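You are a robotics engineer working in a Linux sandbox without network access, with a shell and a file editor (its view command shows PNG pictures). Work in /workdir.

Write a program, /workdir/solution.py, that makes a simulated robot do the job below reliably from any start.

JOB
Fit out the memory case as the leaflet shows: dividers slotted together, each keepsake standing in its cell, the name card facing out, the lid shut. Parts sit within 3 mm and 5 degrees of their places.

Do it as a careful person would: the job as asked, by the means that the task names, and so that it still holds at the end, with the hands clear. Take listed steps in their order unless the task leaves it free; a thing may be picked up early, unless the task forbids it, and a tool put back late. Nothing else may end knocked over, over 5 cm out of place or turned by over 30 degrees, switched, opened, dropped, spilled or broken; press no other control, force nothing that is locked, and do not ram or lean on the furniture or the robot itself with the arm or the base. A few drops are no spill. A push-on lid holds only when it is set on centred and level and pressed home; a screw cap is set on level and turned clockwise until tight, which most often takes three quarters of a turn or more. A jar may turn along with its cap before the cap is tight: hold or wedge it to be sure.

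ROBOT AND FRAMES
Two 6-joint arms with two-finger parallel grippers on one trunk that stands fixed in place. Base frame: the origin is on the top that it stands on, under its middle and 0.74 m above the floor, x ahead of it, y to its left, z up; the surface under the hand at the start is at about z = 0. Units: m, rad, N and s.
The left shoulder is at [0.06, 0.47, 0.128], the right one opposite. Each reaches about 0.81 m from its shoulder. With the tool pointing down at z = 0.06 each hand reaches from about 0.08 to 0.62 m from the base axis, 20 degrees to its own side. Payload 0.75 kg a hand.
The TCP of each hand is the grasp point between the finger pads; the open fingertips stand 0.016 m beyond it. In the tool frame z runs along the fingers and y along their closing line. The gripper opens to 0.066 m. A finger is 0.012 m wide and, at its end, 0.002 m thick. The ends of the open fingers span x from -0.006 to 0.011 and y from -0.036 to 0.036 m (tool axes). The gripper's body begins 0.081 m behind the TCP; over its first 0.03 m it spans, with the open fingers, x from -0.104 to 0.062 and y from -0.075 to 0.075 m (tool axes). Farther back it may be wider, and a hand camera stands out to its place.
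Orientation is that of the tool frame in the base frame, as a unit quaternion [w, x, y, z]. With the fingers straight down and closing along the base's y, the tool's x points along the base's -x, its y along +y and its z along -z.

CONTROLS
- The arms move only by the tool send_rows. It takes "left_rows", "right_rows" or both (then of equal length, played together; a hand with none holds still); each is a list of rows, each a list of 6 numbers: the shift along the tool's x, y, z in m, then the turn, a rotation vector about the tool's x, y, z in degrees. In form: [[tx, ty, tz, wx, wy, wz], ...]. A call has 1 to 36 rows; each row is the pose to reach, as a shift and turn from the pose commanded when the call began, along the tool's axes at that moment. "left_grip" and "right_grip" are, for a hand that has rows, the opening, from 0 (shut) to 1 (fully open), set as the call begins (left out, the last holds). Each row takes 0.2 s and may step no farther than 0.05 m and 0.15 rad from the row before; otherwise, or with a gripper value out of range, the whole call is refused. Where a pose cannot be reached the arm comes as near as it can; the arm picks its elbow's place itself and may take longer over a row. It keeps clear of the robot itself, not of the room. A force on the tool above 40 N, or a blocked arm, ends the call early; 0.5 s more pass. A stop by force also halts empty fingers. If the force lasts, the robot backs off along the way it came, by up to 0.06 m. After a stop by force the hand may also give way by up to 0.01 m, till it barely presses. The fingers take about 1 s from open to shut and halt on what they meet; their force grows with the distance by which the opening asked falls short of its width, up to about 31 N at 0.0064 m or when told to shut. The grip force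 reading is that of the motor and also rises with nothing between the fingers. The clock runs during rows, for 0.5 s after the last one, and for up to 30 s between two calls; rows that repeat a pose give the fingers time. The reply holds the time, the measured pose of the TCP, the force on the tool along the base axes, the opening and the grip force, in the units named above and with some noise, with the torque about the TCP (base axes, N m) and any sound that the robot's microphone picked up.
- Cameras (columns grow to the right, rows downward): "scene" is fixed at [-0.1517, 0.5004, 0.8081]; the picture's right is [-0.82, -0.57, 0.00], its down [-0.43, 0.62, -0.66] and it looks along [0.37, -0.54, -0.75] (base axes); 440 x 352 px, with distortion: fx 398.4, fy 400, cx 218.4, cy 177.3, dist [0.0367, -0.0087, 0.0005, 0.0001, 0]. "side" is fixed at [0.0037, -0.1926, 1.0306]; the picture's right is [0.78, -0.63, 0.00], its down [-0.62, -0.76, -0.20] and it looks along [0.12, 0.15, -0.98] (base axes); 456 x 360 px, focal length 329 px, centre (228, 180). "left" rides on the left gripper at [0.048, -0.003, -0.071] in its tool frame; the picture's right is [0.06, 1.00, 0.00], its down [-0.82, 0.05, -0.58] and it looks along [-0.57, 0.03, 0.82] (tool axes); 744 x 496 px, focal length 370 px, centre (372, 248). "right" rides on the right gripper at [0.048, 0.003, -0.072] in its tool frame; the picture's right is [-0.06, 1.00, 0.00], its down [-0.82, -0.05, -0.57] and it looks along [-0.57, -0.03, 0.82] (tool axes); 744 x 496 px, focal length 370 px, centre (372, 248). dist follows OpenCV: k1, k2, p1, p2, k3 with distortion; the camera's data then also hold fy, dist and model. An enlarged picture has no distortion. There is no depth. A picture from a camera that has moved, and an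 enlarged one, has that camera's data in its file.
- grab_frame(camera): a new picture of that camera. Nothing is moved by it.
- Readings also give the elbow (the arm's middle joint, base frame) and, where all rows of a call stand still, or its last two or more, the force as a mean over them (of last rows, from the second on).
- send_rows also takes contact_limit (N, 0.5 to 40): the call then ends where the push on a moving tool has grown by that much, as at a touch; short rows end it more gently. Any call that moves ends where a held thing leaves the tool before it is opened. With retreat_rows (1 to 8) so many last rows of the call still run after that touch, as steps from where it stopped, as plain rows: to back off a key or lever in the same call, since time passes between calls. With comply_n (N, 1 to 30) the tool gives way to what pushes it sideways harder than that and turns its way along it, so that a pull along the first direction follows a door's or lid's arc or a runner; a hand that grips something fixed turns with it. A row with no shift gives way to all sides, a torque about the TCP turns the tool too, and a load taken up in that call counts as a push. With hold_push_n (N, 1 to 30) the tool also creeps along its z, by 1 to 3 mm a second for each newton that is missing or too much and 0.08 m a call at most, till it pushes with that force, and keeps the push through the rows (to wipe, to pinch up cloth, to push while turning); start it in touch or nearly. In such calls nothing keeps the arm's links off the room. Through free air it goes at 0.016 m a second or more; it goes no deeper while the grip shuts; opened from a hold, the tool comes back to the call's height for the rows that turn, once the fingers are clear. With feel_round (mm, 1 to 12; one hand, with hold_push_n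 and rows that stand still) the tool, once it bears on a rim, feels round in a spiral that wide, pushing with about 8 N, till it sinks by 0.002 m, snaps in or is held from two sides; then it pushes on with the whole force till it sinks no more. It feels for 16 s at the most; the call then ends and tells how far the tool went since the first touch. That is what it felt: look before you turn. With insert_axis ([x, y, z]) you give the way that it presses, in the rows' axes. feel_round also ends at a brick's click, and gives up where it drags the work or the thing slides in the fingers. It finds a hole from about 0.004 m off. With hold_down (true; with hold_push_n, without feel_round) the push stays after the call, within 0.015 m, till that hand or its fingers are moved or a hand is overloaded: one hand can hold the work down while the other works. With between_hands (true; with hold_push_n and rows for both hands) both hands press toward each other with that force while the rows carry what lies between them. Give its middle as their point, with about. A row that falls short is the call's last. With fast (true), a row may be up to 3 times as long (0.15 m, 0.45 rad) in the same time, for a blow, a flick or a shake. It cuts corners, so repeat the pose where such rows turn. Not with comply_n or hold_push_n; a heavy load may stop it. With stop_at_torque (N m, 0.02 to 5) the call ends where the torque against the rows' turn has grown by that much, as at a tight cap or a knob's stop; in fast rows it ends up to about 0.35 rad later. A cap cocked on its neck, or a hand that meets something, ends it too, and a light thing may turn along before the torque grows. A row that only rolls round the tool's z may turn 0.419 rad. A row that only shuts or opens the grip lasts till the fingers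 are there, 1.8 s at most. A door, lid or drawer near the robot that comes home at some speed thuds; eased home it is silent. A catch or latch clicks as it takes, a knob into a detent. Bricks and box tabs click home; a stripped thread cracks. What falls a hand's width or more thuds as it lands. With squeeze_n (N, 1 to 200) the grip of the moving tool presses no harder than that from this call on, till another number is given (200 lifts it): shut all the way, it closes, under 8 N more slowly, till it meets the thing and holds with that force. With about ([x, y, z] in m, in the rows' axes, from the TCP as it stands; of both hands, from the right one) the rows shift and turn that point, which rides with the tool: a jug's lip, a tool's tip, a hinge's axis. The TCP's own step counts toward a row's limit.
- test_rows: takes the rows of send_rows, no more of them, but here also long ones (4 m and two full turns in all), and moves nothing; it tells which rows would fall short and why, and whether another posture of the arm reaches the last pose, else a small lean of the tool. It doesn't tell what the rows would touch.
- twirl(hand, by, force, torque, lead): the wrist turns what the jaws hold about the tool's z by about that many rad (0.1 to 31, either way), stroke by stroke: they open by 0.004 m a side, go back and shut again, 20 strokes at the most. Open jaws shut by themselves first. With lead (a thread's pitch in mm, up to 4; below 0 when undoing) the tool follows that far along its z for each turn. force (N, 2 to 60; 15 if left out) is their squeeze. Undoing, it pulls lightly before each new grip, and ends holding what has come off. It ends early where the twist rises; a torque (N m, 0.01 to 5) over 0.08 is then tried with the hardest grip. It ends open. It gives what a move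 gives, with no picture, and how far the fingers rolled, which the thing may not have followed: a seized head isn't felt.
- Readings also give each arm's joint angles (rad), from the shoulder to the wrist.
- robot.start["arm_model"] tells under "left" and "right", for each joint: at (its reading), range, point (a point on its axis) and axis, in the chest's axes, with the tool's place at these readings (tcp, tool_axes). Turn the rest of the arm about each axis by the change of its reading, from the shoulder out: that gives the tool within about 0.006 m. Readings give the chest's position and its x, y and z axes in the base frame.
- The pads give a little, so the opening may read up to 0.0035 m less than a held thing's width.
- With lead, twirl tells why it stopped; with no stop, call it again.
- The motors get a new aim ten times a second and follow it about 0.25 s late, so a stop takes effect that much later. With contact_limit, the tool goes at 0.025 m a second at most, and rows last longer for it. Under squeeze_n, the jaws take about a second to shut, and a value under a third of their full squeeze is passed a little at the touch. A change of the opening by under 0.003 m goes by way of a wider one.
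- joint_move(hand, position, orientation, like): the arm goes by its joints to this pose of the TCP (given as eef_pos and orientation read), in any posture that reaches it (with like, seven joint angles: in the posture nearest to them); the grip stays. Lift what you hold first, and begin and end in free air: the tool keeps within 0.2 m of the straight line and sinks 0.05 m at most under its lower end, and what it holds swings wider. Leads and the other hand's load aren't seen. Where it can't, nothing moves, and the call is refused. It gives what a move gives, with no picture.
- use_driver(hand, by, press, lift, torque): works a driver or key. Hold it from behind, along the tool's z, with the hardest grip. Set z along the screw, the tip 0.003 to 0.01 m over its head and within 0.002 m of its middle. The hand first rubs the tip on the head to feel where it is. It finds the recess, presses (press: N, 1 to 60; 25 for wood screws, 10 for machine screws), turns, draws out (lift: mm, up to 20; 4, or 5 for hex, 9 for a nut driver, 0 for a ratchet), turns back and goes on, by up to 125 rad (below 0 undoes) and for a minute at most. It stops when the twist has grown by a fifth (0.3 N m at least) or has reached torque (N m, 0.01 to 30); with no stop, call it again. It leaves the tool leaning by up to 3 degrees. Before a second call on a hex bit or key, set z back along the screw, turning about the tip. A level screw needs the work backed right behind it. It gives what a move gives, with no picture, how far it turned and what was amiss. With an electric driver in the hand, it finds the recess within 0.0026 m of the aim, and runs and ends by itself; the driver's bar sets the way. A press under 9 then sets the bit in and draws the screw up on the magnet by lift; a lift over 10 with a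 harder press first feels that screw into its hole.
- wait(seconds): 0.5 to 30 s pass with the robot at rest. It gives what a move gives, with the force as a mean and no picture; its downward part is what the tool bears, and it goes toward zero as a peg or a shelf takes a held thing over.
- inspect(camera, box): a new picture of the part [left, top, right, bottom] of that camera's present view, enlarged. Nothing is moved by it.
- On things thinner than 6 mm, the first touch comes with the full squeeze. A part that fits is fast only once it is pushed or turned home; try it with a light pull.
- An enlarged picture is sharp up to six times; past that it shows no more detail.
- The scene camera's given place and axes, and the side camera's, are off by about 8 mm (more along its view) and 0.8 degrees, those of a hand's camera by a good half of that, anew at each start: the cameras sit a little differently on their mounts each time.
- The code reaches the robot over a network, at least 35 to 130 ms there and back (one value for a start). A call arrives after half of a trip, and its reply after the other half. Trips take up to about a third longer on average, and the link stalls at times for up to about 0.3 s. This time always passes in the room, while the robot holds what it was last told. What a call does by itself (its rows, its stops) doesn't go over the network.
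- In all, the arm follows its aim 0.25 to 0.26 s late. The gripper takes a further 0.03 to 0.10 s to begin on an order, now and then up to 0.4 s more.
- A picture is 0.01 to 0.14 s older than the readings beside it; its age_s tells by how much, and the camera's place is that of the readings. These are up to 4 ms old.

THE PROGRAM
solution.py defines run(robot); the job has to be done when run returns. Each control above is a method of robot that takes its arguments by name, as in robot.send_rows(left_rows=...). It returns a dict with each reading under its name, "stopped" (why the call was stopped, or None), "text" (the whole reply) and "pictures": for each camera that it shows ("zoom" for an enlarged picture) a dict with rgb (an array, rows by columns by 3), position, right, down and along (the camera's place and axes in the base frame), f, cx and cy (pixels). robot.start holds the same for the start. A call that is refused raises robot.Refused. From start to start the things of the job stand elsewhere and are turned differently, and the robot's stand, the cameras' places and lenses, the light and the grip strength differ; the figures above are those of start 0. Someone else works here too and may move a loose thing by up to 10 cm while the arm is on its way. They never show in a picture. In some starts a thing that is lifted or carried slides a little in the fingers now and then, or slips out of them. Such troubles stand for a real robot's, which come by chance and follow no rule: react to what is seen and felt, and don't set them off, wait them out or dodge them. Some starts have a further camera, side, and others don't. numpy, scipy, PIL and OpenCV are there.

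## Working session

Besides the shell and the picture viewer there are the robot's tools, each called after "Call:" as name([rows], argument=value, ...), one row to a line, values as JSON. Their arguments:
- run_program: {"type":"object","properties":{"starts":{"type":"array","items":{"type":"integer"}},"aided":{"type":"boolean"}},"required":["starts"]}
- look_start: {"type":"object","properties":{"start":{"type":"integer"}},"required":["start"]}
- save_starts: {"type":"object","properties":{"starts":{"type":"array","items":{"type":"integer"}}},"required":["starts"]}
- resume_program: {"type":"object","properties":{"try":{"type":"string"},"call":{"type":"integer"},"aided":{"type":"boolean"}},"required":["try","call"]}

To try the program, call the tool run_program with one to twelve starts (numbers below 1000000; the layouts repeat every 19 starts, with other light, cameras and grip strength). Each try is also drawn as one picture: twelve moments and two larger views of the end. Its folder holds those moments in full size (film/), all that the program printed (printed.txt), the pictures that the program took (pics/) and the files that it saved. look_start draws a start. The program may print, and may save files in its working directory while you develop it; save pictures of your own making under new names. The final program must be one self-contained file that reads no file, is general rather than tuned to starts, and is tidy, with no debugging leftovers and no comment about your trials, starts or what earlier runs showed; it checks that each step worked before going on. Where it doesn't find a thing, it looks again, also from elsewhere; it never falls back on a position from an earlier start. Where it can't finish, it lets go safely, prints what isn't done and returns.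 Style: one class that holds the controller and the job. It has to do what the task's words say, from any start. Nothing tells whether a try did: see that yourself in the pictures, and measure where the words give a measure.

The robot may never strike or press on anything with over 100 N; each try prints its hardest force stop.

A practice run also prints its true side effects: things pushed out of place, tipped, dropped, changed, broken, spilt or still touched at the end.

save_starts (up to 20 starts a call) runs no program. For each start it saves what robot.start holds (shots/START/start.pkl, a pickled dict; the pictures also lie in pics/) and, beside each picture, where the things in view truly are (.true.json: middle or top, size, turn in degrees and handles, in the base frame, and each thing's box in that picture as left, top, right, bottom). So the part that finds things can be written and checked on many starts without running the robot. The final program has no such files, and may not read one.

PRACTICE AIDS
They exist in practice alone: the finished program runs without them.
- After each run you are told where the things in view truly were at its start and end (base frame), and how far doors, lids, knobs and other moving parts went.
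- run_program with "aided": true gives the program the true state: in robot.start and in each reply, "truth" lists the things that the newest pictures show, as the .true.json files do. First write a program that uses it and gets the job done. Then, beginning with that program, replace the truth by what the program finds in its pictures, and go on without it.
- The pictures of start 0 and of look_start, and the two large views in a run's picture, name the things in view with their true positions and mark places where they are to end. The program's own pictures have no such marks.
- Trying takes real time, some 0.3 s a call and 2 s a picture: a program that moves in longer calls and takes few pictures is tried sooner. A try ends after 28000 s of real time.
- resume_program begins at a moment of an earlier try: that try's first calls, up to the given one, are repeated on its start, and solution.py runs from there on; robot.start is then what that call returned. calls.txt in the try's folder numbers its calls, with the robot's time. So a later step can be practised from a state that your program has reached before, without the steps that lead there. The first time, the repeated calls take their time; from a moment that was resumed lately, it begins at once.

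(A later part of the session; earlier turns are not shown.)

View /workdir/tmp/a.png

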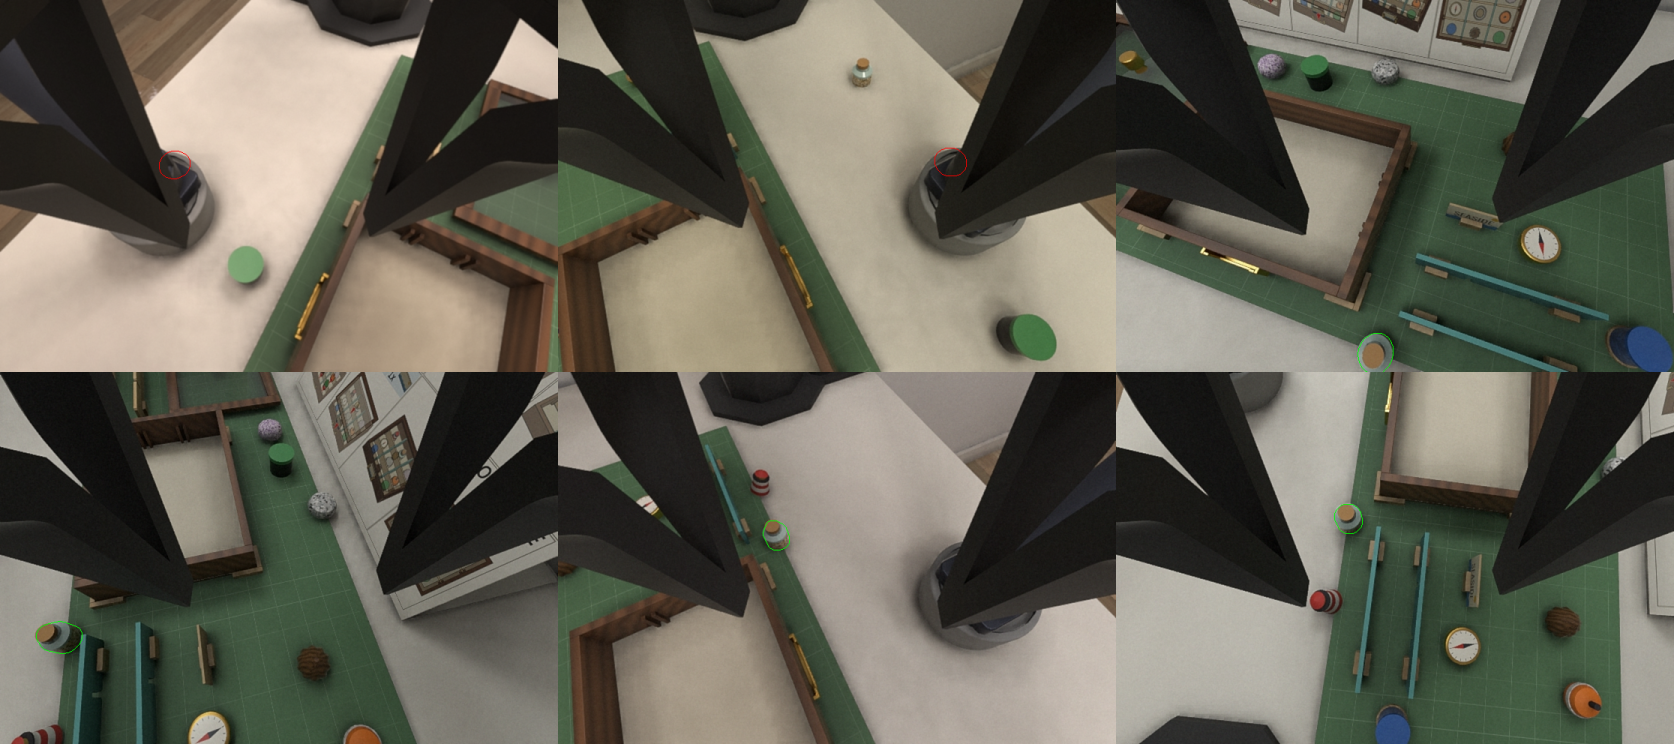

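```bash
cd /workdir && wc -l src/*.py && cat build.py && ls runs | tail -20
```

```text
   93 src/10_head.py
  185 src/20_models.py
  345 src/30_arms.py
  373 src/40_vision.py
  191 src/45_things.py
  174 src/50_parts.py
  129 src/60_keepsakes.py
   63 src/70_lid.py
   42 src/80_job.py
    4 src/90_tail.py
 1599 total
import glob,sys
src=''.join(open(f).read() for f in sorted(glob.glob('/workdir/src/[0-9]*.py')))
open('/workdir/tmp/job.py','w').write(src)
for extra in sys.argv[1:]: src+='\n\n'+open(extra).read()
open('/workdir/solution.py','w').write(src)
014_start0
014_start6
015_start0
015_start6
016_start11
016_start18
016_start2
016_start3
017_start10
017_start4
017_start5
017_start7
017_start8
017_start9
018_start12
018_start13
018_start14
018_start15
018_start16
018_start17
```

```bash
cd /workdir && cat src/10_head.py src/20_models.py
```

```text
"""Fit out the memory case: dividers, keepsakes, name card and lid, in the leaflet's order.

Every picture is matched against a model of the board and its parts. That gives the true
pose of each hand (the motors' readings are off by millimetres) and of each part. While one
hand sets a tight part in, the other watches it. Poses are 4 x 4 matrices in the base frame;
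a small change of a pose is a 6-vector: a shift of its origin and a turn about that origin.
"""
import itertools
from types import SimpleNamespace as NS

import cv2
import numpy as np
from scipy.linalg import block_diag
from scipy.ndimage import gaussian_filter1d
from scipy.spatial.transform import Rotation

MM = 0.001
DEG = np.pi / 180
HANDS = ("left", "right")
OTHER = {"left": "right", "right": "left"}


class Trouble(Exception):
    """A step did not work out."""


# ---------------------------------------------------------------- poses

def pose(p=(0, 0, 0), R=np.eye(3)):
    T = np.eye(4)
    T[:3, :3], T[:3, 3] = R, p
    return T


def inv(T):
    return pose(-T[:3, :3].T @ T[:3, 3], T[:3, :3].T)


def apply(T, P):
    return np.asarray(P) @ T[:3, :3].T + T[:3, 3]


def rot(w):
    return cv2.Rodrigues(np.array(w, float))[0]


def turn(w):
    return pose(R=rot(w))


def at(x, y, z, yaw=0):
    """A level pose, from millimetres and degrees."""
    return pose(np.array([x, y, z]) * MM, rot([0, 0, yaw * DEG]))


def nudge(T, d, about=None):
    c = T[:3, 3] if about is None else about
    R = rot(d[3:])
    return pose(c + R @ (T[:3, 3] - c) + d[:3], R @ T[:3, :3])


def raised(T, dz):
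    return pose((0, 0, dz)) @ T


def delta(A, B):
    """The change that takes pose B to pose A."""
    return np.r_[A[:3, 3] - B[:3, 3], Rotation.from_matrix(A[:3, :3] @ B[:3, :3].T).as_rotvec()]


def lever(r):
    """Carries a change of pose over to the point that lies r from its origin."""
    A = np.eye(6)
    A[:3, 3:] = np.cross(r, np.eye(3))
    return A


def spread(shift, angle, axes=np.eye(4)):
    """A covariance of a pose, from millimetres and degrees along the axes of a pose."""
    root = block_diag(axes[:3, :3], axes[:3, :3]) * np.r_[np.ones(3) * shift * MM, np.ones(3) * angle * DEG]
    return root @ root.T


def heading(T):
    return np.arctan2(T[1, 0], T[0, 0])


def tool(p, yaw, pitch=0, roll=0):
    """Fingers down, the camera looking towards yaw; pitch swings the fingers that way (degrees)."""
    R = Rotation.from_euler("ZYX", [yaw, -pitch, roll], degrees=True).as_matrix()
    return pose(p, R @ np.diag([-1.0, 1, -1]))


# ---------------------------------------------------------------- models, in millimetres

TABLE, MAT, WALNUT, LINING = (190, 186, 180), (84, 109, 84), (100, 77, 62), (190, 182, 165)
BEECH, PLY, TEAL, PAPER, BRASS = (160, 138, 105), (192, 168, 129), (98, 154, 150), (235, 235, 235), (190, 140, 45)
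# The keepsakes' paints: mean and spread of log brightness, log red to green, log blue to green and log roughness.
PAINTS = {
    "red": ((-0.7, 0.9, -0.07, -3.2), (0.45, 0.18, 0.06, 1.2)),
    "white": ((-0.2, 0.05, -0.04, -2.6), (0.35, 0.06, 0.04, 1.2)),
    "dial": ((-0.02, 0.04, -0.04, -3.1), (0.22, 0.03, 0.03, 1.0)),
    "black": ((-1.35, 0.05, -0.03, -2.6), (0.4, 0.15, 0.1, 0.9)),
    "brass": ((-0.65, 0.17, -0.52, -2.5), (0.55, 0.13, 0.22, 0.7)),
    "sand": ((-0.85, 0.09, -0.24, -2.6), (0.35, 0.06, 0.08, 0.45)),
    "glass": ((-0.35, -0.08, -0.03, -3.0), (0.35, 0.035, 0.04, 0.8)),
    "cork": ((-0.45, 0.25, -0.35, -3.6), (0.3, 0.05, 0.06, 1.1)),
    "lilac": ((-0.35, 0.09, 0.11, -2.8), (0.4, 0.045, 0.05, 0.45)),
    "granite": ((-0.35, 0.01, -0.01, -2.65), (0.4, 0.03, 0.03, 0.45)),
    "orange": ((-0.6, 0.57, -0.64, -3.4), (0.3, 0.08, 0.12, 1.0)),
    "navy": ((-1.3, -0.21, 0.35, -3.2), (0.35, 0.1, 0.09, 0.6)),
    "blue": ((-0.58, -0.37, 0.48, -3.9), (0.3, 0.06, 0.06, 1.0)),
    "brown": ((-1.3, 0.27, -0.31, -2.75), (0.35, 0.06, 0.08, 0.4)),
    "pine": ((-2.0, -0.22, -0.22, -3.1), (0.35, 0.12, 0.1, 0.9)),
    "green": ((-0.62, -0.47, -0.38, -4.0), (0.28, 0.085, 0.07, 0.9)),
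}
MAT_X, MAT_Y, MAT_Z = (-114.8, 184.3), (-374.5, 384.6), 6.0
FLOOR_Z, RIM_Z = 11.3, 49.8
SIGNS = (-1, 1)
# The grid on which the table is mapped from above.
CELL = 5
GROUND = np.dstack(np.meshgrid(np.arange(-300, 900, CELL), np.arange(-800, 800, CELL), indexing="ij")) * MM


def shape(boxes, lines=(), printed=False, level=None):
    """Boxes (colour, x, y, z ranges) and pale ruled lines, with points along their edges: all, or those at one level."""
    lo = np.array([[min(r) for r in b[1:]] for b in boxes]) * MM
    hi = np.array([[max(r) for r in b[1:]] for b in boxes]) * MM
    edges = [(np.array(a) * MM, np.array(b) * MM, np.zeros((2, 3))) for a, b in lines]
    for corners in np.stack([lo, hi], 1)[(hi - lo).max(1) < 1]:
        for k, i, j in ((0, 1, 2), (1, 2, 0), (2, 0, 1)):
            for u, v in ((0, 0), (0, 1), (1, 0), (1, 1)):
                a = corners[0].copy()
                a[i], a[j] = corners[u, i], corners[v, j]
                b = a.copy()
                b[k] = corners[1, k]
                if b[k] - a[k] > 4.5 * MM and (level is None or a[2] == level * MM):
                    edges.append((a, b, np.eye(3)[[i, j]] * [[2 * u - 1], [2 * v - 1]]))
    line = np.unique([np.where(a == b, a, 9) for a, b, _ in edges], axis=0, return_inverse=True)[1].ravel()
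    count = [max(int(np.linalg.norm(b - a) / MM), 3) for a, b, _ in edges]
    edge = np.repeat(np.arange(len(edges)), count)
    step = np.array([(b - a) / n for (a, b, _), n in zip(edges, count)])[edge]
    points = np.array([e[0] for e in edges])[edge] + step * np.concatenate([np.arange(n) + 0.5 for n in count])[:, None]
    sole = np.array(np.meshgrid(*np.linspace(lo.min(0), hi.max(0), 5).T[:2], lo[:, 2].min())).reshape(3, -1).T
    return NS(lo=lo, hi=hi, colour=np.array([b[0] for b in boxes], float), points=points, step=step,
              edge=line[edge], faces=np.array([e[2] for e in edges])[edge], ruled=edge < len(lines), printed=printed,
              radius=0, sole=sole)


def board_shape():
    """The table, the walls, and the mat with its stops and stands. The origin is on the table, under the case's middle."""
    boxes = [(TABLE, (-2000, 2000), (-2000, 2000), (-10, 0)), (MAT, MAT_X, MAT_Y, (0, MAT_Z)),
             (TABLE, (420, 2000), (-2000, 2000), (0, 900)), (TABLE, (-2000, 2000), (-2000, -640), (0, 900))]
    for s in SIGNS:
        for t in SIGNS:
            boxes += [(BEECH, (t * 85, t * 90), (s * 87, s * 120), (6, 13.7)),
                      (BEECH, (t * 57, t * 90), (s * 115, s * 120), (6, 13.7))]
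        boxes += [(BEECH, (x + s * 2.6, x + s * 7.5), (y - 10, y + 10), (6, 17.7))
                  for x in (-80, -33) for y in (190.1, 330.1, -175, -285)]
        boxes += [(BEECH, (20 + s * 1.6, 20 + s * 6.5), (-205, -185), (6, 17.7))]
    lines = [((x, -368, 6), (x, 378, 6)) for x in -107.16 + 25.4 * np.arange(12)]
    lines += [((-108, y, 6), (178, y, 6)) for y in -364.35 + 25.4 * np.arange(30)]
    return shape(boxes, lines)


def case_shape():
    boxes = [(LINING, (-76.1, 76.1), (-106.1, 106.1), (6, FLOOR_Z)),
             (BRASS, (-89.3, -83.9), (-26.5, 26.5), (10.3, 11.2)), (BRASS, (-89.3, -87.5), (-26.5, 26.5), (10.3, 14.8))]
    for s in SIGNS:
        boxes += [(WALNUT, (s * 76.1, s * 83.9), (-114, 114), (6, RIM_Z)),
                  (WALNUT, (-83.9, 83.9), (s * 106.1, s * 114), (6, RIM_Z)),
                  (BRASS, (-89.3, -83.9), (s * 26.5, s * 29.1), (10.3, 31.9)),
                  (BRASS, (-89.3, -87.5), (s * 21.4, s * 26.5), (10.3, 31.9))]
        boxes += [(WALNUT, (x + t * 2.7, x + t * 6.4), (s * 101.2, s * 106.1), (FLOOR_Z, 36.6))
                  for x in (-26, 26) for t in SIGNS]
    return shape(boxes)


def divider_shape(colour, half, slot, side):
    """A strip along y, about its middle, with two slots in its upper (side 1) or lower half."""
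    spans = (-half, -slot - 2.4), (-slot + 2.4, slot - 2.4), (slot + 2.4, half)
    return shape([(colour, (-2, 2), (-half, half), (-15 * side, 0))]
                 + [(colour, (-2, 2), y, (0, 15 * side)) for y in spans])


def round_shape(tip, foot, *bands):
    """A thing that is round about its upright axis, to be held with the fingertips at the height tip.

    foot is the radius of its base. Each band is a paint and the points (radius, height) that its outline runs through.
    """
    outline = np.array([(0, 0), (foot, 0)] + [point for band in bands for point in band[1:]], float) * MM
    paints = [list(PAINTS).index(band[0]) for band in bands for _ in band[1:]]
    radius, height = outline.max(0)
    form = shape([(TABLE, (-radius / MM, radius / MM), (-radius / MM, radius / MM), (0, height / MM))])
    vars(form).update(outline=outline, radius=radius, height=height, foot=foot * MM, tip=tip * MM,
                      width=2 * np.interp(np.linspace(tip * MM, height, 60), *outline.T[::-1]).max())
    form.fine, form.rough = (skin(outline, paints[:1] + paints, spacing * MM) for spacing in (1.1, 4))
    form.leaning = np.array([leaning(form.fine.points, tilt * DEG) for tilt in range(42, -1, -1)])
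    return form


def leaning(points, tilt):
    """How far out from the mat's edge, and how high, a thing's base is when it rests on that edge with this tilt."""
    x, _, z = (points @ rot([0, tilt, 0]).T).T
    return -x[z - z.min() < MAT_Z * MM].min(), -z.min(), tilt


def skin(outline, paints, spacing):
    """Points spread over a round surface, with their paints and their normals, whose length is their area."""
    points, normals, kinds = [], [], []
    for a, b, paint in zip(outline, outline[1:], paints):
        rings = int(np.linalg.norm(b - a) / spacing) + 1
        for r, z in a + np.outer(np.arange(rings) + 0.5, b - a) / rings:
            count = int(2 * np.pi * r / spacing) + 3
            out = np.exp(1j * (np.arange(count) * 2 * np.pi / count + len(points)))
            (dr, dz), arc = (b - a) / rings, 2 * np.pi * r / count
            points.append(np.c_[r * out.real, r * out.imag, np.full(count, z)])
            normals.append(np.c_[dz * out.real, dz * out.imag, np.full(count, -dr)] * arc)
            kinds += [paint] * count
    return NS(points=np.vstack(points), normals=np.vstack(normals), paint=np.array(kinds))


# Flat parts: their shape, where they wait on the board and where they belong in the case.
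LONG, SHORT = divider_shape(PLY, 105.4, 36, 1), divider_shape(TEAL, 75.4, 26, -1)
CARD = shape([(PAPER, (-1, 1), (-25, 25), (-16, 16))], printed=True)
# The lid's frame and knob, about the middle of its underside. Its lip hangs 6 mm below the frame.
LID = shape([(WALNUT, (s * 68, s * 84), (-114, 114), (6.3, 13.2)) for s in SIGNS]
            + [(WALNUT, (-84, 84), (s * 98, s * 114), (6.3, 13.2)) for s in SIGNS]
            + [(BRASS, (-11, 11), (-11, 11), (9.5, 30.5))], level=13.2)
PARTS = {
    "far long divider": (LONG, at(-33, 260.1, 21), at(26, 0, FLOOR_Z + 15)),
    "near long divider": (LONG, at(-80, 260.1, 21), at(-26, 0, FLOOR_Z + 15)),
    "left short divider": (SHORT, at(-33, -230, 21), at(0, 36, FLOOR_Z + 15, 90)),
    "right short divider": (SHORT, at(-80, -230, 21), at(0, -36, FLOOR_Z + 15, 90)),
    "name card": (CARD, at(20, -195, 22), at(-85.7, 0, FLOOR_Z + 16)),
}

# Keepsakes in the leaflet's order: their shape and the middle of their cell.
KEEPSAKES = {
    "lighthouse": (round_shape(9.5, 12.2, ("red", (11.2, 4.5)), ("white", (10.3, 10)), ("red", (9.4, 15)), ("white", (8.7, 19.8)),
                               ("black", (10.2, 19.8), (10.2, 21.4), (6, 21.4)), ("brass", (6, 25.6)),
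                               ("red", (7.9, 25.8), (0, 31.2))), at(52, 72, FLOOR_Z)),
    "sand jar": (round_shape(6, 13.2, ("sand", (13.2, 15.2)), ("glass", (13.2, 18.7), (8, 23), (8.8, 24.7), (7.2, 24.7)),
                             ("cork", (7.9, 30.7), (0, 30.7))), at(52, 0, FLOOR_Z)),
    "shell": (round_shape(5.5, 9, ("lilac", (14.5, 3), (17.3, 8.5), (16, 15), (11, 20), (4, 22), (0, 22))), at(52, -72, FLOOR_Z)),
    "compass": (round_shape(6, 17.3, ("brass", (17.3, 12.5), (15.5, 13.8), (14.4, 14)), ("dial", (0, 14))), at(0, 72, FLOOR_Z)),
    "pebble": (round_shape(5, 9, ("granite", (15.5, 3), (17.7, 8), (15.3, 14.4), (6, 18.8), (0, 18.8))), at(0, 0, FLOOR_Z)),
    "buoy": (round_shape(5.5, 8, ("orange", (13.5, 4), (14.5, 8)), ("white", (15.5, 8), (15.5, 12.5), (14.5, 12.5)),
                         ("orange", (12.7, 18.3), (3, 22.5)), ("black", (2.9, 30), (0, 30))), at(0, -72, FLOOR_Z)),
    "reel": (round_shape(8, 15.1, ("sand", (15.1, 2.8), (13.6, 2.8)), ("navy", (13.6, 23.2)),
                         ("blue", (15.1, 23.2), (15.1, 26), (0, 26))), at(-52, 72, FLOOR_Z)),
    "larch cone": (round_shape(5.5, 9.5, ("brown", (14.5, 4), (15, 10.3), (11.8, 20.7), (2, 31), (0, 31))), at(-52, 0, FLOOR_Z)),
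    "film tub": (round_shape(12, 15.1, ("pine", (15.1, 24.3)), ("green", (16.2, 24.3), (16.2, 29), (0, 29))), at(-52, -72, FLOOR_Z)),
}
CELL_PITCHES = (0, 7, -7, 14, -14, 20, -20)
# Level places where a keepsake can be set down on its way, to be taken anew.
FREE_SPOTS = [(x, y, MAT_Z) for x in (145, 100) for y in (0, -50, 50, -170, -230)] + [(-56, -230, MAT_Z)] + [(-160, y, 0) for y in (0, -70, 70, -140)]

# A finger's outline as its camera sees it (tool frame, y outwards from the pad), and the camera's mount.
FINGER = np.array([[-18.63, 4.62, -33.88], [-0.81, -0.39, 14.96], [6.36, -0.33, 15.06],
                   [8.72, 1.09, 16.11], [14.78, 14.1, -13.88]]) * MM
MOUNT = {"left": pose((0.04745, -0.00266, -0.07186), rot([-0.48989, -0.46196, 1.45888])),
         "right": pose((0.04744, 0.00277, -0.07101), rot([-0.46912, -0.49831, 1.57474]))}
FULL_OPEN, CARRY_HEIGHT, HOVER = 0.066, 0.088, 45
# Balls (x, y, z, radius) along a finger's corners and round the rest of the gripper, in the tool frame.
FINGER_HULL = np.vstack([tip + np.outer(np.r_[0:0.6:0.045, 0.7, 0.85, 1], np.subtract(root, tip)) for tip, root in (
    ([0, 1, 14, 1], [-26, 8, -52, 1]), ([0, 1, 14, 1], [-26, 29, -52, 1]), ([4, 1, 14, 1], [0, 29, -52, 1]),
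    ([8, 1, 14, 1], [26, 8, -52, 1]), ([8, 1, 14, 1], [26, 29, -52, 1]))]) * MM
GRIPPER_HULL = np.array([[0, y, -88, 28] for y in (-56, -20, 20, 56)]
                        + [[-86, 0, -118, 34], [-50, 0, -122, 20], [55, 0, -82, 14], [0, 0, -140, 40]]) * MM
# The leaflet's stand leans back from just behind the board; spools of twine stand by the wall.
FIXTURES = {"leaflet": (shape([(PAPER, (0, 150), (-208, 208), (0, 320))]), at(207, 8, 0) @ turn([0, 30 * DEG, 0])),
            "spools": (shape([(BEECH, (-26, 26), (s * 529, s * 581), (0, 50)) for s in SIGNS]), at(350, 0, 0))}
# The leaflet's order, and where everything belongs in the case.
STEPS = [*list(PARTS)[:4], *KEEPSAKES, "name card", "lid"]
SEATS = {**{name: entry[-1] for name, entry in {**PARTS, **KEEPSAKES}.items()}, "lid": at(0, 0, RIM_Z - 6.3)}
```

```bash
cd /workdir && cat src/30_arms.py
```

```text
class MemoryCaseJob:
    """The controller and the job."""

    def __init__(self, robot):
        self.robot = robot
        self.now = robot.start
        self.random = np.random.default_rng(0)
        self.arms = {hand: self.make_arm(hand) for hand in HANDS}
        self.bodies = {}

    # ------------------------------------------------------------ kinematics

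    def make_arm(self, hand):
        start, joints = self.robot.start, [0, 1, 3, 4, 5, 6]
        model, chest = start["arm_model"][hand], np.array(start["chest position"])
        axis = np.array(model["axis"])[joints]
        tcp = pose(model["tcp"] + chest, Rotation.from_matrix(np.transpose(model["tool_axes"])).as_matrix())
        limits = np.array(model["range"])[joints]
        limits[2] = limits[2, 0] + 0.15, min(limits[2, 1], 2.76)  # the elbow stays off straight and off fully folded
        return NS(zero=np.array(model["at"])[joints], range=limits, joints=joints,
                  point=np.array(model["point"])[joints] + chest, axis=axis / np.linalg.norm(axis, axis=1)[:, None],
                  tcp=tcp, aim=tcp, grip=1.0, fixes=[], gain=None, held=None, mount=MOUNT[hand], tint=np.zeros(3, np.float32),
                  sag=np.array([0, -7, 2, 0, 0, 0]) * 1e-3, stick=np.array([5, 11, 6, 1.5, 1.5, 3.5]) * 1e-3,
                  given_mount=inv(tcp) @ self.make_view(hand, start["pictures"][hand]).given)

    def forward(self, hand, q):
        """The tool's pose at joint angles q, and its Jacobian."""
        arm, R, p = self.arms[hand], np.eye(3), np.zeros(3)
        axes, points = np.zeros((6, 3)), np.zeros((6, 3))
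        for i in range(6):
            axes[i], points[i] = R @ arm.axis[i], R @ arm.point[i] + p
            R = R @ rot(arm.axis[i] * (q[i] - arm.zero[i]))
            p = points[i] - R @ arm.point[i]
        T = pose(p, R) @ arm.tcp
        return T, np.vstack([np.cross(axes, T[:3, 3] - points).T, axes.T])

    def inverse(self, hand, T, q):
        """Joint angles near q that give the pose T, or None."""
        q = np.array(q, float)
        for _ in range(20):
            reached, J = self.forward(hand, q)
            error = delta(T, reached)
            if np.abs(error).max() < 1e-5:
                q[5] = np.angle(np.exp(1j * q[5]))
                return q
            step = np.linalg.solve(J.T @ J + 1e-5 * np.eye(6), J.T @ error)
            q += step * min(1, 0.6 / np.abs(step[:5]).max())
        return None

    def joints_for(self, hand, goal):
        """The joint angles that the motors read when the tool truly is at goal, or None."""
        arm = self.arms[hand]
        wrist, shoulder = apply(goal @ inv(arm.tcp), arm.point[4]), arm.point[1]
        if np.linalg.norm(wrist - shoulder) > 0.63:
            return None
        swing = np.angle(complex(*(wrist - shoulder)[:2]) / complex(*(arm.point[4] - shoulder)[:2]))
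        q = np.array([arm.zero[0] + arm.axis[0, 2] * swing, 0.3, 1.3, 0, 1.55, 0])
        reached, J = self.forward(hand, q)
        q[5] = delta(goal, reached)[3:] @ J[3:, 5]
        q = self.inverse(hand, pose(0.06 * (shoulder - wrist)) @ goal, q)
        for _ in range(2):
            q = None if q is None else self.inverse(hand, nudge(goal, -self.misreading(hand, q)[0]), q)
        return q

    def posture(self, hand, goal):
        """The same, if they leave room for corrections."""
        q = self.joints_for(hand, goal)
        low, high = self.arms[hand].range.T + [[0.1, 0.04, 0.25, 1.5, 2.03, 0.1], [-0.1, -0.04, -0.07, -1.5, -0.06, -0.1]]
        return q if q is not None and ((low < q) & (q < high)).all() else None

    def within_reach(self, hand, T):
        """The pose T, drawn in towards the shoulder or out from it as far as the arm needs."""
        out = rot([0, 0, self.bearing(hand, T[:3, 3]) * DEG])[:, 0] * MM
        options = (pose(out * shift) @ T for shift in (0, -3, -6, -11, -20, 20, -40, 40, -70, 70))
        return next((P for P in options if self.posture(hand, P) is not None), T)

    def reading(self, hand):
        """The tool's pose and the joint angles as the motors read them."""
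        w, x, y, z = self.now[hand + "_orientation"]
        T = pose(self.now[hand + "_eef_pos"], Rotation.from_quat([x, y, z, w]).as_matrix())
        q = np.array(self.now[hand + "_joint angles"])[self.arms[hand].joints]
        reached, J = self.forward(hand, q)
        A = J / np.repeat([0.1 * MM, 0.0006], 3)[:, None]
        b = delta(T, reached) / np.repeat([0.1 * MM, 0.0006], 3)
        q = q + np.linalg.solve(A.T @ A + np.eye(6) / 0.0006 ** 2, A.T @ b)
        return self.forward(hand, q)[0], q

    # ------------------------------------------------------------ true pose against read pose

    @staticmethod
    def kinship(A, B):
        """Prior covariance of the reading's error between two lists of postures."""
        apart = (((np.array([a.q for a in A])[:, None] - [b.q for b in B]) * [0.6, 1, 1, 1, 1, 0.15]) ** 2).sum(2)
        joint = (np.array([15, 30, 30, 20, 30, 20]) ** 2
                 + np.array([3, 12, 12, 6, 10, 3]) ** 2 * np.exp(-apart / 2 / 1.0 ** 2)[..., None]
                 + np.array([0.7, 1, 1, 1.5, 1.5, 1.5]) ** 2 * np.exp(-np.sqrt(apart) / 0.15)[..., None]) * 1e-6
        K = np.einsum("aik,abk,bjk->aibj", [a.J for a in A], joint, [b.J for b in B], optimize=True)
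        K += np.einsum("aik,kl,bjl->aibj", [a.base for a in A], spread(15, 1.2), [b.base for b in B], optimize=True)
        return K.reshape(6 * len(A), 6 * len(B))

    def station(self, hand, q):
        T, J = self.forward(hand, q)
        return NS(q=q, J=J, base=lever(T[:3, 3] - self.arms[hand].point[0]))

    def misreading(self, hand, q, doubt=False):
        """The change from the read to the true pose at q (a Gaussian process over the camera's fixes)."""
        arm, here = self.arms[hand], [self.station(hand, q)]
        if not arm.fixes:
            return np.zeros(6), self.kinship(here, here)
        K = self.kinship(here, arm.fixes)
        return K @ arm.weights, self.kinship(here, here) - K @ arm.gain @ K.T + spread(0.1, 0.03) if doubt else None

    def learn(self, hand, q, error, covariance):
        arm, fix = self.arms[hand], self.station(hand, q)
        fix.error, fix.covariance = error, covariance + spread(0.1, 0.03)
        arm.fixes = [f for f in arm.fixes if np.abs(f.q - q).max() > 0.01][-90:] + [fix]
        arm.gain = np.linalg.inv(self.kinship(arm.fixes, arm.fixes) + block_diag(*[f.covariance for f in arm.fixes]))
        arm.weights = arm.gain @ np.concatenate([f.error for f in arm.fixes])

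    def where(self, hand):
        """The tool's true pose."""
        T, q = self.reading(hand)
        return nudge(T, self.misreading(hand, q)[0])

    # ------------------------------------------------------------ motion

    def play(self, hand, aims, **options):
        """Runs commanded poses, one a row. False if the arm stopped short."""
        arm = self.arms[hand]
        for first in range(0, len(aims), 36):
            steps = [delta(inv(arm.aim) @ T, np.eye(4)) for T in aims[first:first + 36]]
            rows = [np.r_[d[:3], d[3:] / DEG].tolist() for d in steps]
            self.now = self.robot.send_rows(**{hand + "_rows": rows}, **options)
            short = bool(self.now["stopped"]) or "out of reach" in self.now["text"]
            arm.aim = self.reading(hand)[0] if short else aims[first:first + 36][-1]
            if arm.held:
                self.check_hold(hand)
            if short:
                return False
        return True

    def check_hold(self, hand):
        """Takes the held thing along in the model, or gives it up if the fingers have shut on nothing."""
        arm, body = self.arms[hand], self.bodies[self.arms[hand].held]
        body.T = self.where(hand) @ body.grasp
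        if self.now[hand + "_opening"] < 0.4 * body.width - 0.5 * MM:
            name, arm.held = arm.held, None
            raise Trouble(f"the {name} slipped out of the fingers")

    def take_hold(self, hand, name, middle, **options):
        """Shuts the fingers, which centres the given point of the body between them. Returns their opening."""
        body = self.bodies[name]
        body.width = self.set_grip(hand, 0, **options)
        body.grasp = inv(self.where(hand)) @ body.T
        body.grasp[1, 3] -= apply(body.grasp, middle)[1]
        self.arms[hand].held, body.sure, body.seat = name, False, None
        return body.width

    def release(self, hand, width):
        """Opens to the given width, rises clear and opens fully. Fingers that open against something draw back first."""
        self.arms[hand].held = None
        reached = self.set_grip(hand, width, squeeze_n=200)
        if reached < width - 1 * MM:
            self.set_grip(hand, reached - 2.2 * MM)
        self.move(hand, self.within_reach(hand, raised(self.where(hand), 0.05)), speed=0.012, free=False)
        self.set_grip(hand, FULL_OPEN)
        self.bodies["case"].doubt = self.case_play()

    def route(self, hand, goals, speed):
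        """Joint angles along straight lines through true poses, easing in and out; speed is in m a row."""
        a, qa = self.reading(hand)
        path = [qa]
        for goal in goals:
            qb = self.joints_for(hand, goal)
            if qb is None:
                raise Trouble(f"the {hand} hand cannot reach there")
            b = self.forward(hand, qb)[0]
            count = int(max(np.linalg.norm(b[:3, 3] - a[:3, 3]) / speed, np.abs(qb - qa)[[0, 5]].max() / 0.16,
                            np.linalg.norm(delta(b, a)[3:]) / 0.1)) + 1
            share = np.arange(1, count + 1) / count
            for s in share - 0.25 * np.sin(2 * np.pi * share) / (2 * np.pi):
                between = pose(a[:3, 3] + s * (b[:3, 3] - a[:3, 3]), self.forward(hand, qa + s * (qb - qa))[0][:3, :3])
                q = self.inverse(hand, between, path[-1])
                path.append(qa + s * (qb - qa) if q is None else q)
            a, qa = b, qb

    def follow(self, hand, path, free=True, **options):
        """Leads the joints along a path, aiming ahead of each by its friction; in free air, learns that friction."""
        arm, aims = self.arms[hand], []
        way = np.clip(np.diff(path, axis=0) / 0.0015, -1, 1)
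        lead = path[1:] + arm.sag + way * arm.stick
        for q in lead:
            last = aims[-1] if aims else arm.aim
            d = delta(self.forward(hand, q)[0], last)
            count = int(max(np.linalg.norm(d[:3]) / 0.049, np.linalg.norm(d[3:]) / 0.148)) + 1
            aims += [nudge(last, d * (i + 1) / count) for i in range(count)]
        done = self.play(hand, aims, **options)
        if done and free:
            miss = np.clip(path[-1] - self.reading(hand)[1], -0.012, 0.012)
            arm.sag = arm.sag + (0.45 if len(path) > 3 else 0.25) * miss
            arm.stick = np.clip(arm.stick + 0.12 * way[-1] * miss, 0.0005, 0.02)
        return done

    def move(self, hand, *goals, speed=0.034, **options):
        return self.follow(hand, self.route(hand, goals, speed), **options)

    def settle(self, hand, goal, within=0.7 * MM, tries=5):
        """Corrects in small steps until the tool is at goal."""
        for _ in range(tries):
            error = delta(goal, self.where(hand)) * [1, 1, 0.35, 0.04, 0.04, 0.04]
            if np.linalg.norm(error) < within:
                break
            self.move(hand, goal)

    def set_grip(self, hand, width, **options):
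        arm = self.arms[hand]
        arm.grip = float(np.clip(width / FULL_OPEN, 0, 1))
        self.play(hand, [arm.aim], **{hand + "_grip": arm.grip}, **options)
        return self.now[hand + "_opening"]

    # ------------------------------------------------------------ keeping clear

    @staticmethod
    def gripper_hull(T, width):
        """Balls (x, y, z, radius) that stand for the fingers and the gripper."""
        balls = np.vstack([(FINGER_HULL + [0, width / 2, 0, 0]) * [1, s, 1, 1] for s in SIGNS] + [GRIPPER_HULL])
        return np.c_[apply(T, balls[:, :3]), balls[:, 3]]

    def hull(self, hand, T, q, width):
        """The same with the forearm, the elbow and what the hand holds."""
        arm = self.arms[hand]
        elbow = arm.point[2]
        for i in (1, 0):
            elbow = rot(arm.axis[i] * (q[i] - arm.zero[i])) @ (elbow - arm.point[i]) + arm.point[i]
        forearm = np.linspace(apply(T, [0, 0, -0.2]), elbow, 7)
        return np.vstack([self.gripper_hull(T, width), np.c_[forearm, [0.045] * 6 + [0.085]], self.load_hull(hand, T)])

    def load_hull(self, hand, T):
        if not self.arms[hand].held:
            return np.zeros((0, 4))
        body = self.bodies[self.arms[hand].held]
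        return np.c_[apply(T @ body.grasp, body.shape.sole), np.full(len(body.shape.sole), MM)]

    def room(self, balls, ignore=()):
        """The least distance from the balls to the things on the table and to the robot's feet and post."""
        P, radius = balls[:, :3], balls[:, 3]

        def to_drum(Q, centre, r, top):
            return np.maximum(np.linalg.norm(Q[:, :2] - centre, axis=1) - r, Q[:, 2] - top)
        gaps = [to_drum(P, 0, 0.053, 0.09), to_drum(P, np.outer(P[:, 2] - 0.07, [-0.3, 0]), 0.035, 1)]
        gaps += [to_drum(P, arm.point[0, :2], 0.112, 0.13) for arm in self.arms.values()]
        for name, body in self.bodies.items():
            s, Q = body.shape, apply(inv(body.T), P)
            if name in ignore:
                continue
            if s.radius:
                gaps.append(np.maximum(to_drum(Q, 0, s.radius, s.height), -Q[:, 2]))
            else:
                out = np.abs(Q[:, None] - (s.lo + s.hi) / 2) - (s.hi - s.lo) / 2
                gaps.append((np.linalg.norm(np.maximum(out, 0), axis=2) + np.minimum(out.max(2), 0)).min(1))
        return (np.min(gaps, 0) - radius).min()

    def apart(self, balls, others):
        return (np.linalg.norm(balls[:, None, :3] - others[:, :3], axis=2) - balls[:, 3:] - others[:, 3]).min()

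    def present_hull(self, hand):
        return self.hull(hand, self.where(hand), self.reading(hand)[1], self.now[hand + "_opening"])

    def travel(self, hand, goal, height=0.095, speed=0.034):
        """Goes up to a safe height, across by the clearest of a few ways, and down to goal."""
        arm, here = self.arms[hand], self.where(hand)
        other, width = self.present_hull(OTHER[hand]), self.now[hand + "_opening"]
        first, last = ([self.within_reach(hand, raised(T, height - T[2, 3]))] * int(T[2, 3] < height - 0.004) for T in (here, goal))
        if np.linalg.norm(goal[:2, 3] - here[:2, 3]) < 0.012 and np.linalg.norm(delta(goal, here)[3:]) < 0.2:
            first = last = []
        half = self.forward(hand, self.route(hand, first + (last + [goal])[:1], 1)[[0, -1]].mean(0))[0]
        middle = (([here] + first)[-1] + (last + [goal])[0])[:3, 3] / 2
        front = np.r_[self.bodies["board"].T[0, 3], middle[1:]]
        best = None
        for via in (None, half[:3, 3], front, front + [0, 0, 0.06], front + [0.07, 0, 0.03], middle + [0, 0, 0.1], front + [-0.06, 0, 0.1]):
            try:
                path = self.route(hand, first + ([] if via is None else [self.within_reach(hand, pose(via, half[:3, :3]))]) + last + [goal], speed)
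            except Trouble:
                continue
            gap = 0.02 if ((path[1:] > arm.range[:, 0]) & (path[1:] < arm.range[:, 1])).all() else -1
            for q in path[1:-1]:
                T = nudge(self.forward(hand, q)[0], self.misreading(hand, q)[0])
                if min(np.linalg.norm(T[:2, 3] - end[:2, 3]) for end in (here, goal)) > 0.012:
                    balls = self.hull(hand, T, q, width)
                    gap = min(gap, self.room(balls, [arm.held]), self.apart(balls, other) - 0.01)
            if best is None or gap > best[0] + 0.002:
                best = gap, path
            if gap > 0.008:
                break
        if best is None or best[0] < -0.008 or not self.follow(hand, best[1]):
            raise Trouble(f"the {hand} hand has no clear way")

    def parking(self, hand):
        """The hand's place aside, in front of its own shoulder."""
        return tool(self.arms[hand].point[0] * [1, 0.96, 0] + [0.25, 0, 0.2], 0)

    def is_parked(self, hand):
        return np.linalg.norm(np.array(self.now[hand + "_eef_pos"]) - self.parking(hand)[:3, 3]) < 0.05

    def park(self, hand):
        if not self.is_parked(hand):
            self.travel(hand, self.parking(hand))

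    def viewpoint(self, hand, target, bearing, distance, height, rise=8):
        """The tool pose from which the camera sees target that many degrees beyond its picture's middle."""
        T = tool((0, 0, 0), bearing, np.arctan2(distance, height) / DEG - 35 - rise)
        camera = target + [-distance * np.cos(bearing * DEG), -distance * np.sin(bearing * DEG), height]
        return pose(camera - apply(T, self.arms[hand].mount[:3, 3]), T[:3, :3])

    def bearing(self, hand, point):
        """The direction from the hand's shoulder to a point, in degrees."""
        return np.angle(complex(*(point[:2] - self.arms[hand].point[0, :2])), deg=True)

    def vantage(self, hand, points, avoid, face=(0, 0, 0)):
        """A pose from which this hand sees the points between its fingers while the other hand fills the hulls in avoid.

        It looks as squarely as it can onto a face with the given normal.
        """
        view = self.make_view(hand, self.robot.start["pictures"][hand])
        blocked = cv2.dilate(self.finger_pixels(view, FULL_OPEN), np.ones((31, 31), np.uint8))
        target, options = points.mean(0), []
        natural = self.bearing(hand, target) * 0.8
        for bearing in natural + np.arange(-50, 51, 10):
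            for distance in np.arange(0.18, 0.4, 0.02):
                for height in (0.12, 0.15, 0.19, 0.23):
                    sight = np.array([distance * np.cos(bearing * DEG), distance * np.sin(bearing * DEG), -height])
                    length = np.linalg.norm(sight)
                    cost = length + abs(bearing - natural) / 700 - 0.4 * min(abs(sight @ face) / length, 0.65)
                    options.append((cost, bearing, distance, height))
        for _, bearing, distance, height in sorted(options):
            T = self.viewpoint(hand, target, bearing, distance, height, rise=4)
            if self.read_at(blocked, self.project(view, points, T @ self.arms[hand].mount)[0][None], 1).any():
                continue
            q = self.posture(hand, T)
            if q is not None:
                balls = self.hull(hand, T, q, FULL_OPEN)
                if self.room(balls) > 0.015 and self.apart(balls, np.vstack(avoid)) > 0.035:
                    return T
        raise Trouble(f"the {hand} hand finds no place to watch from")
```

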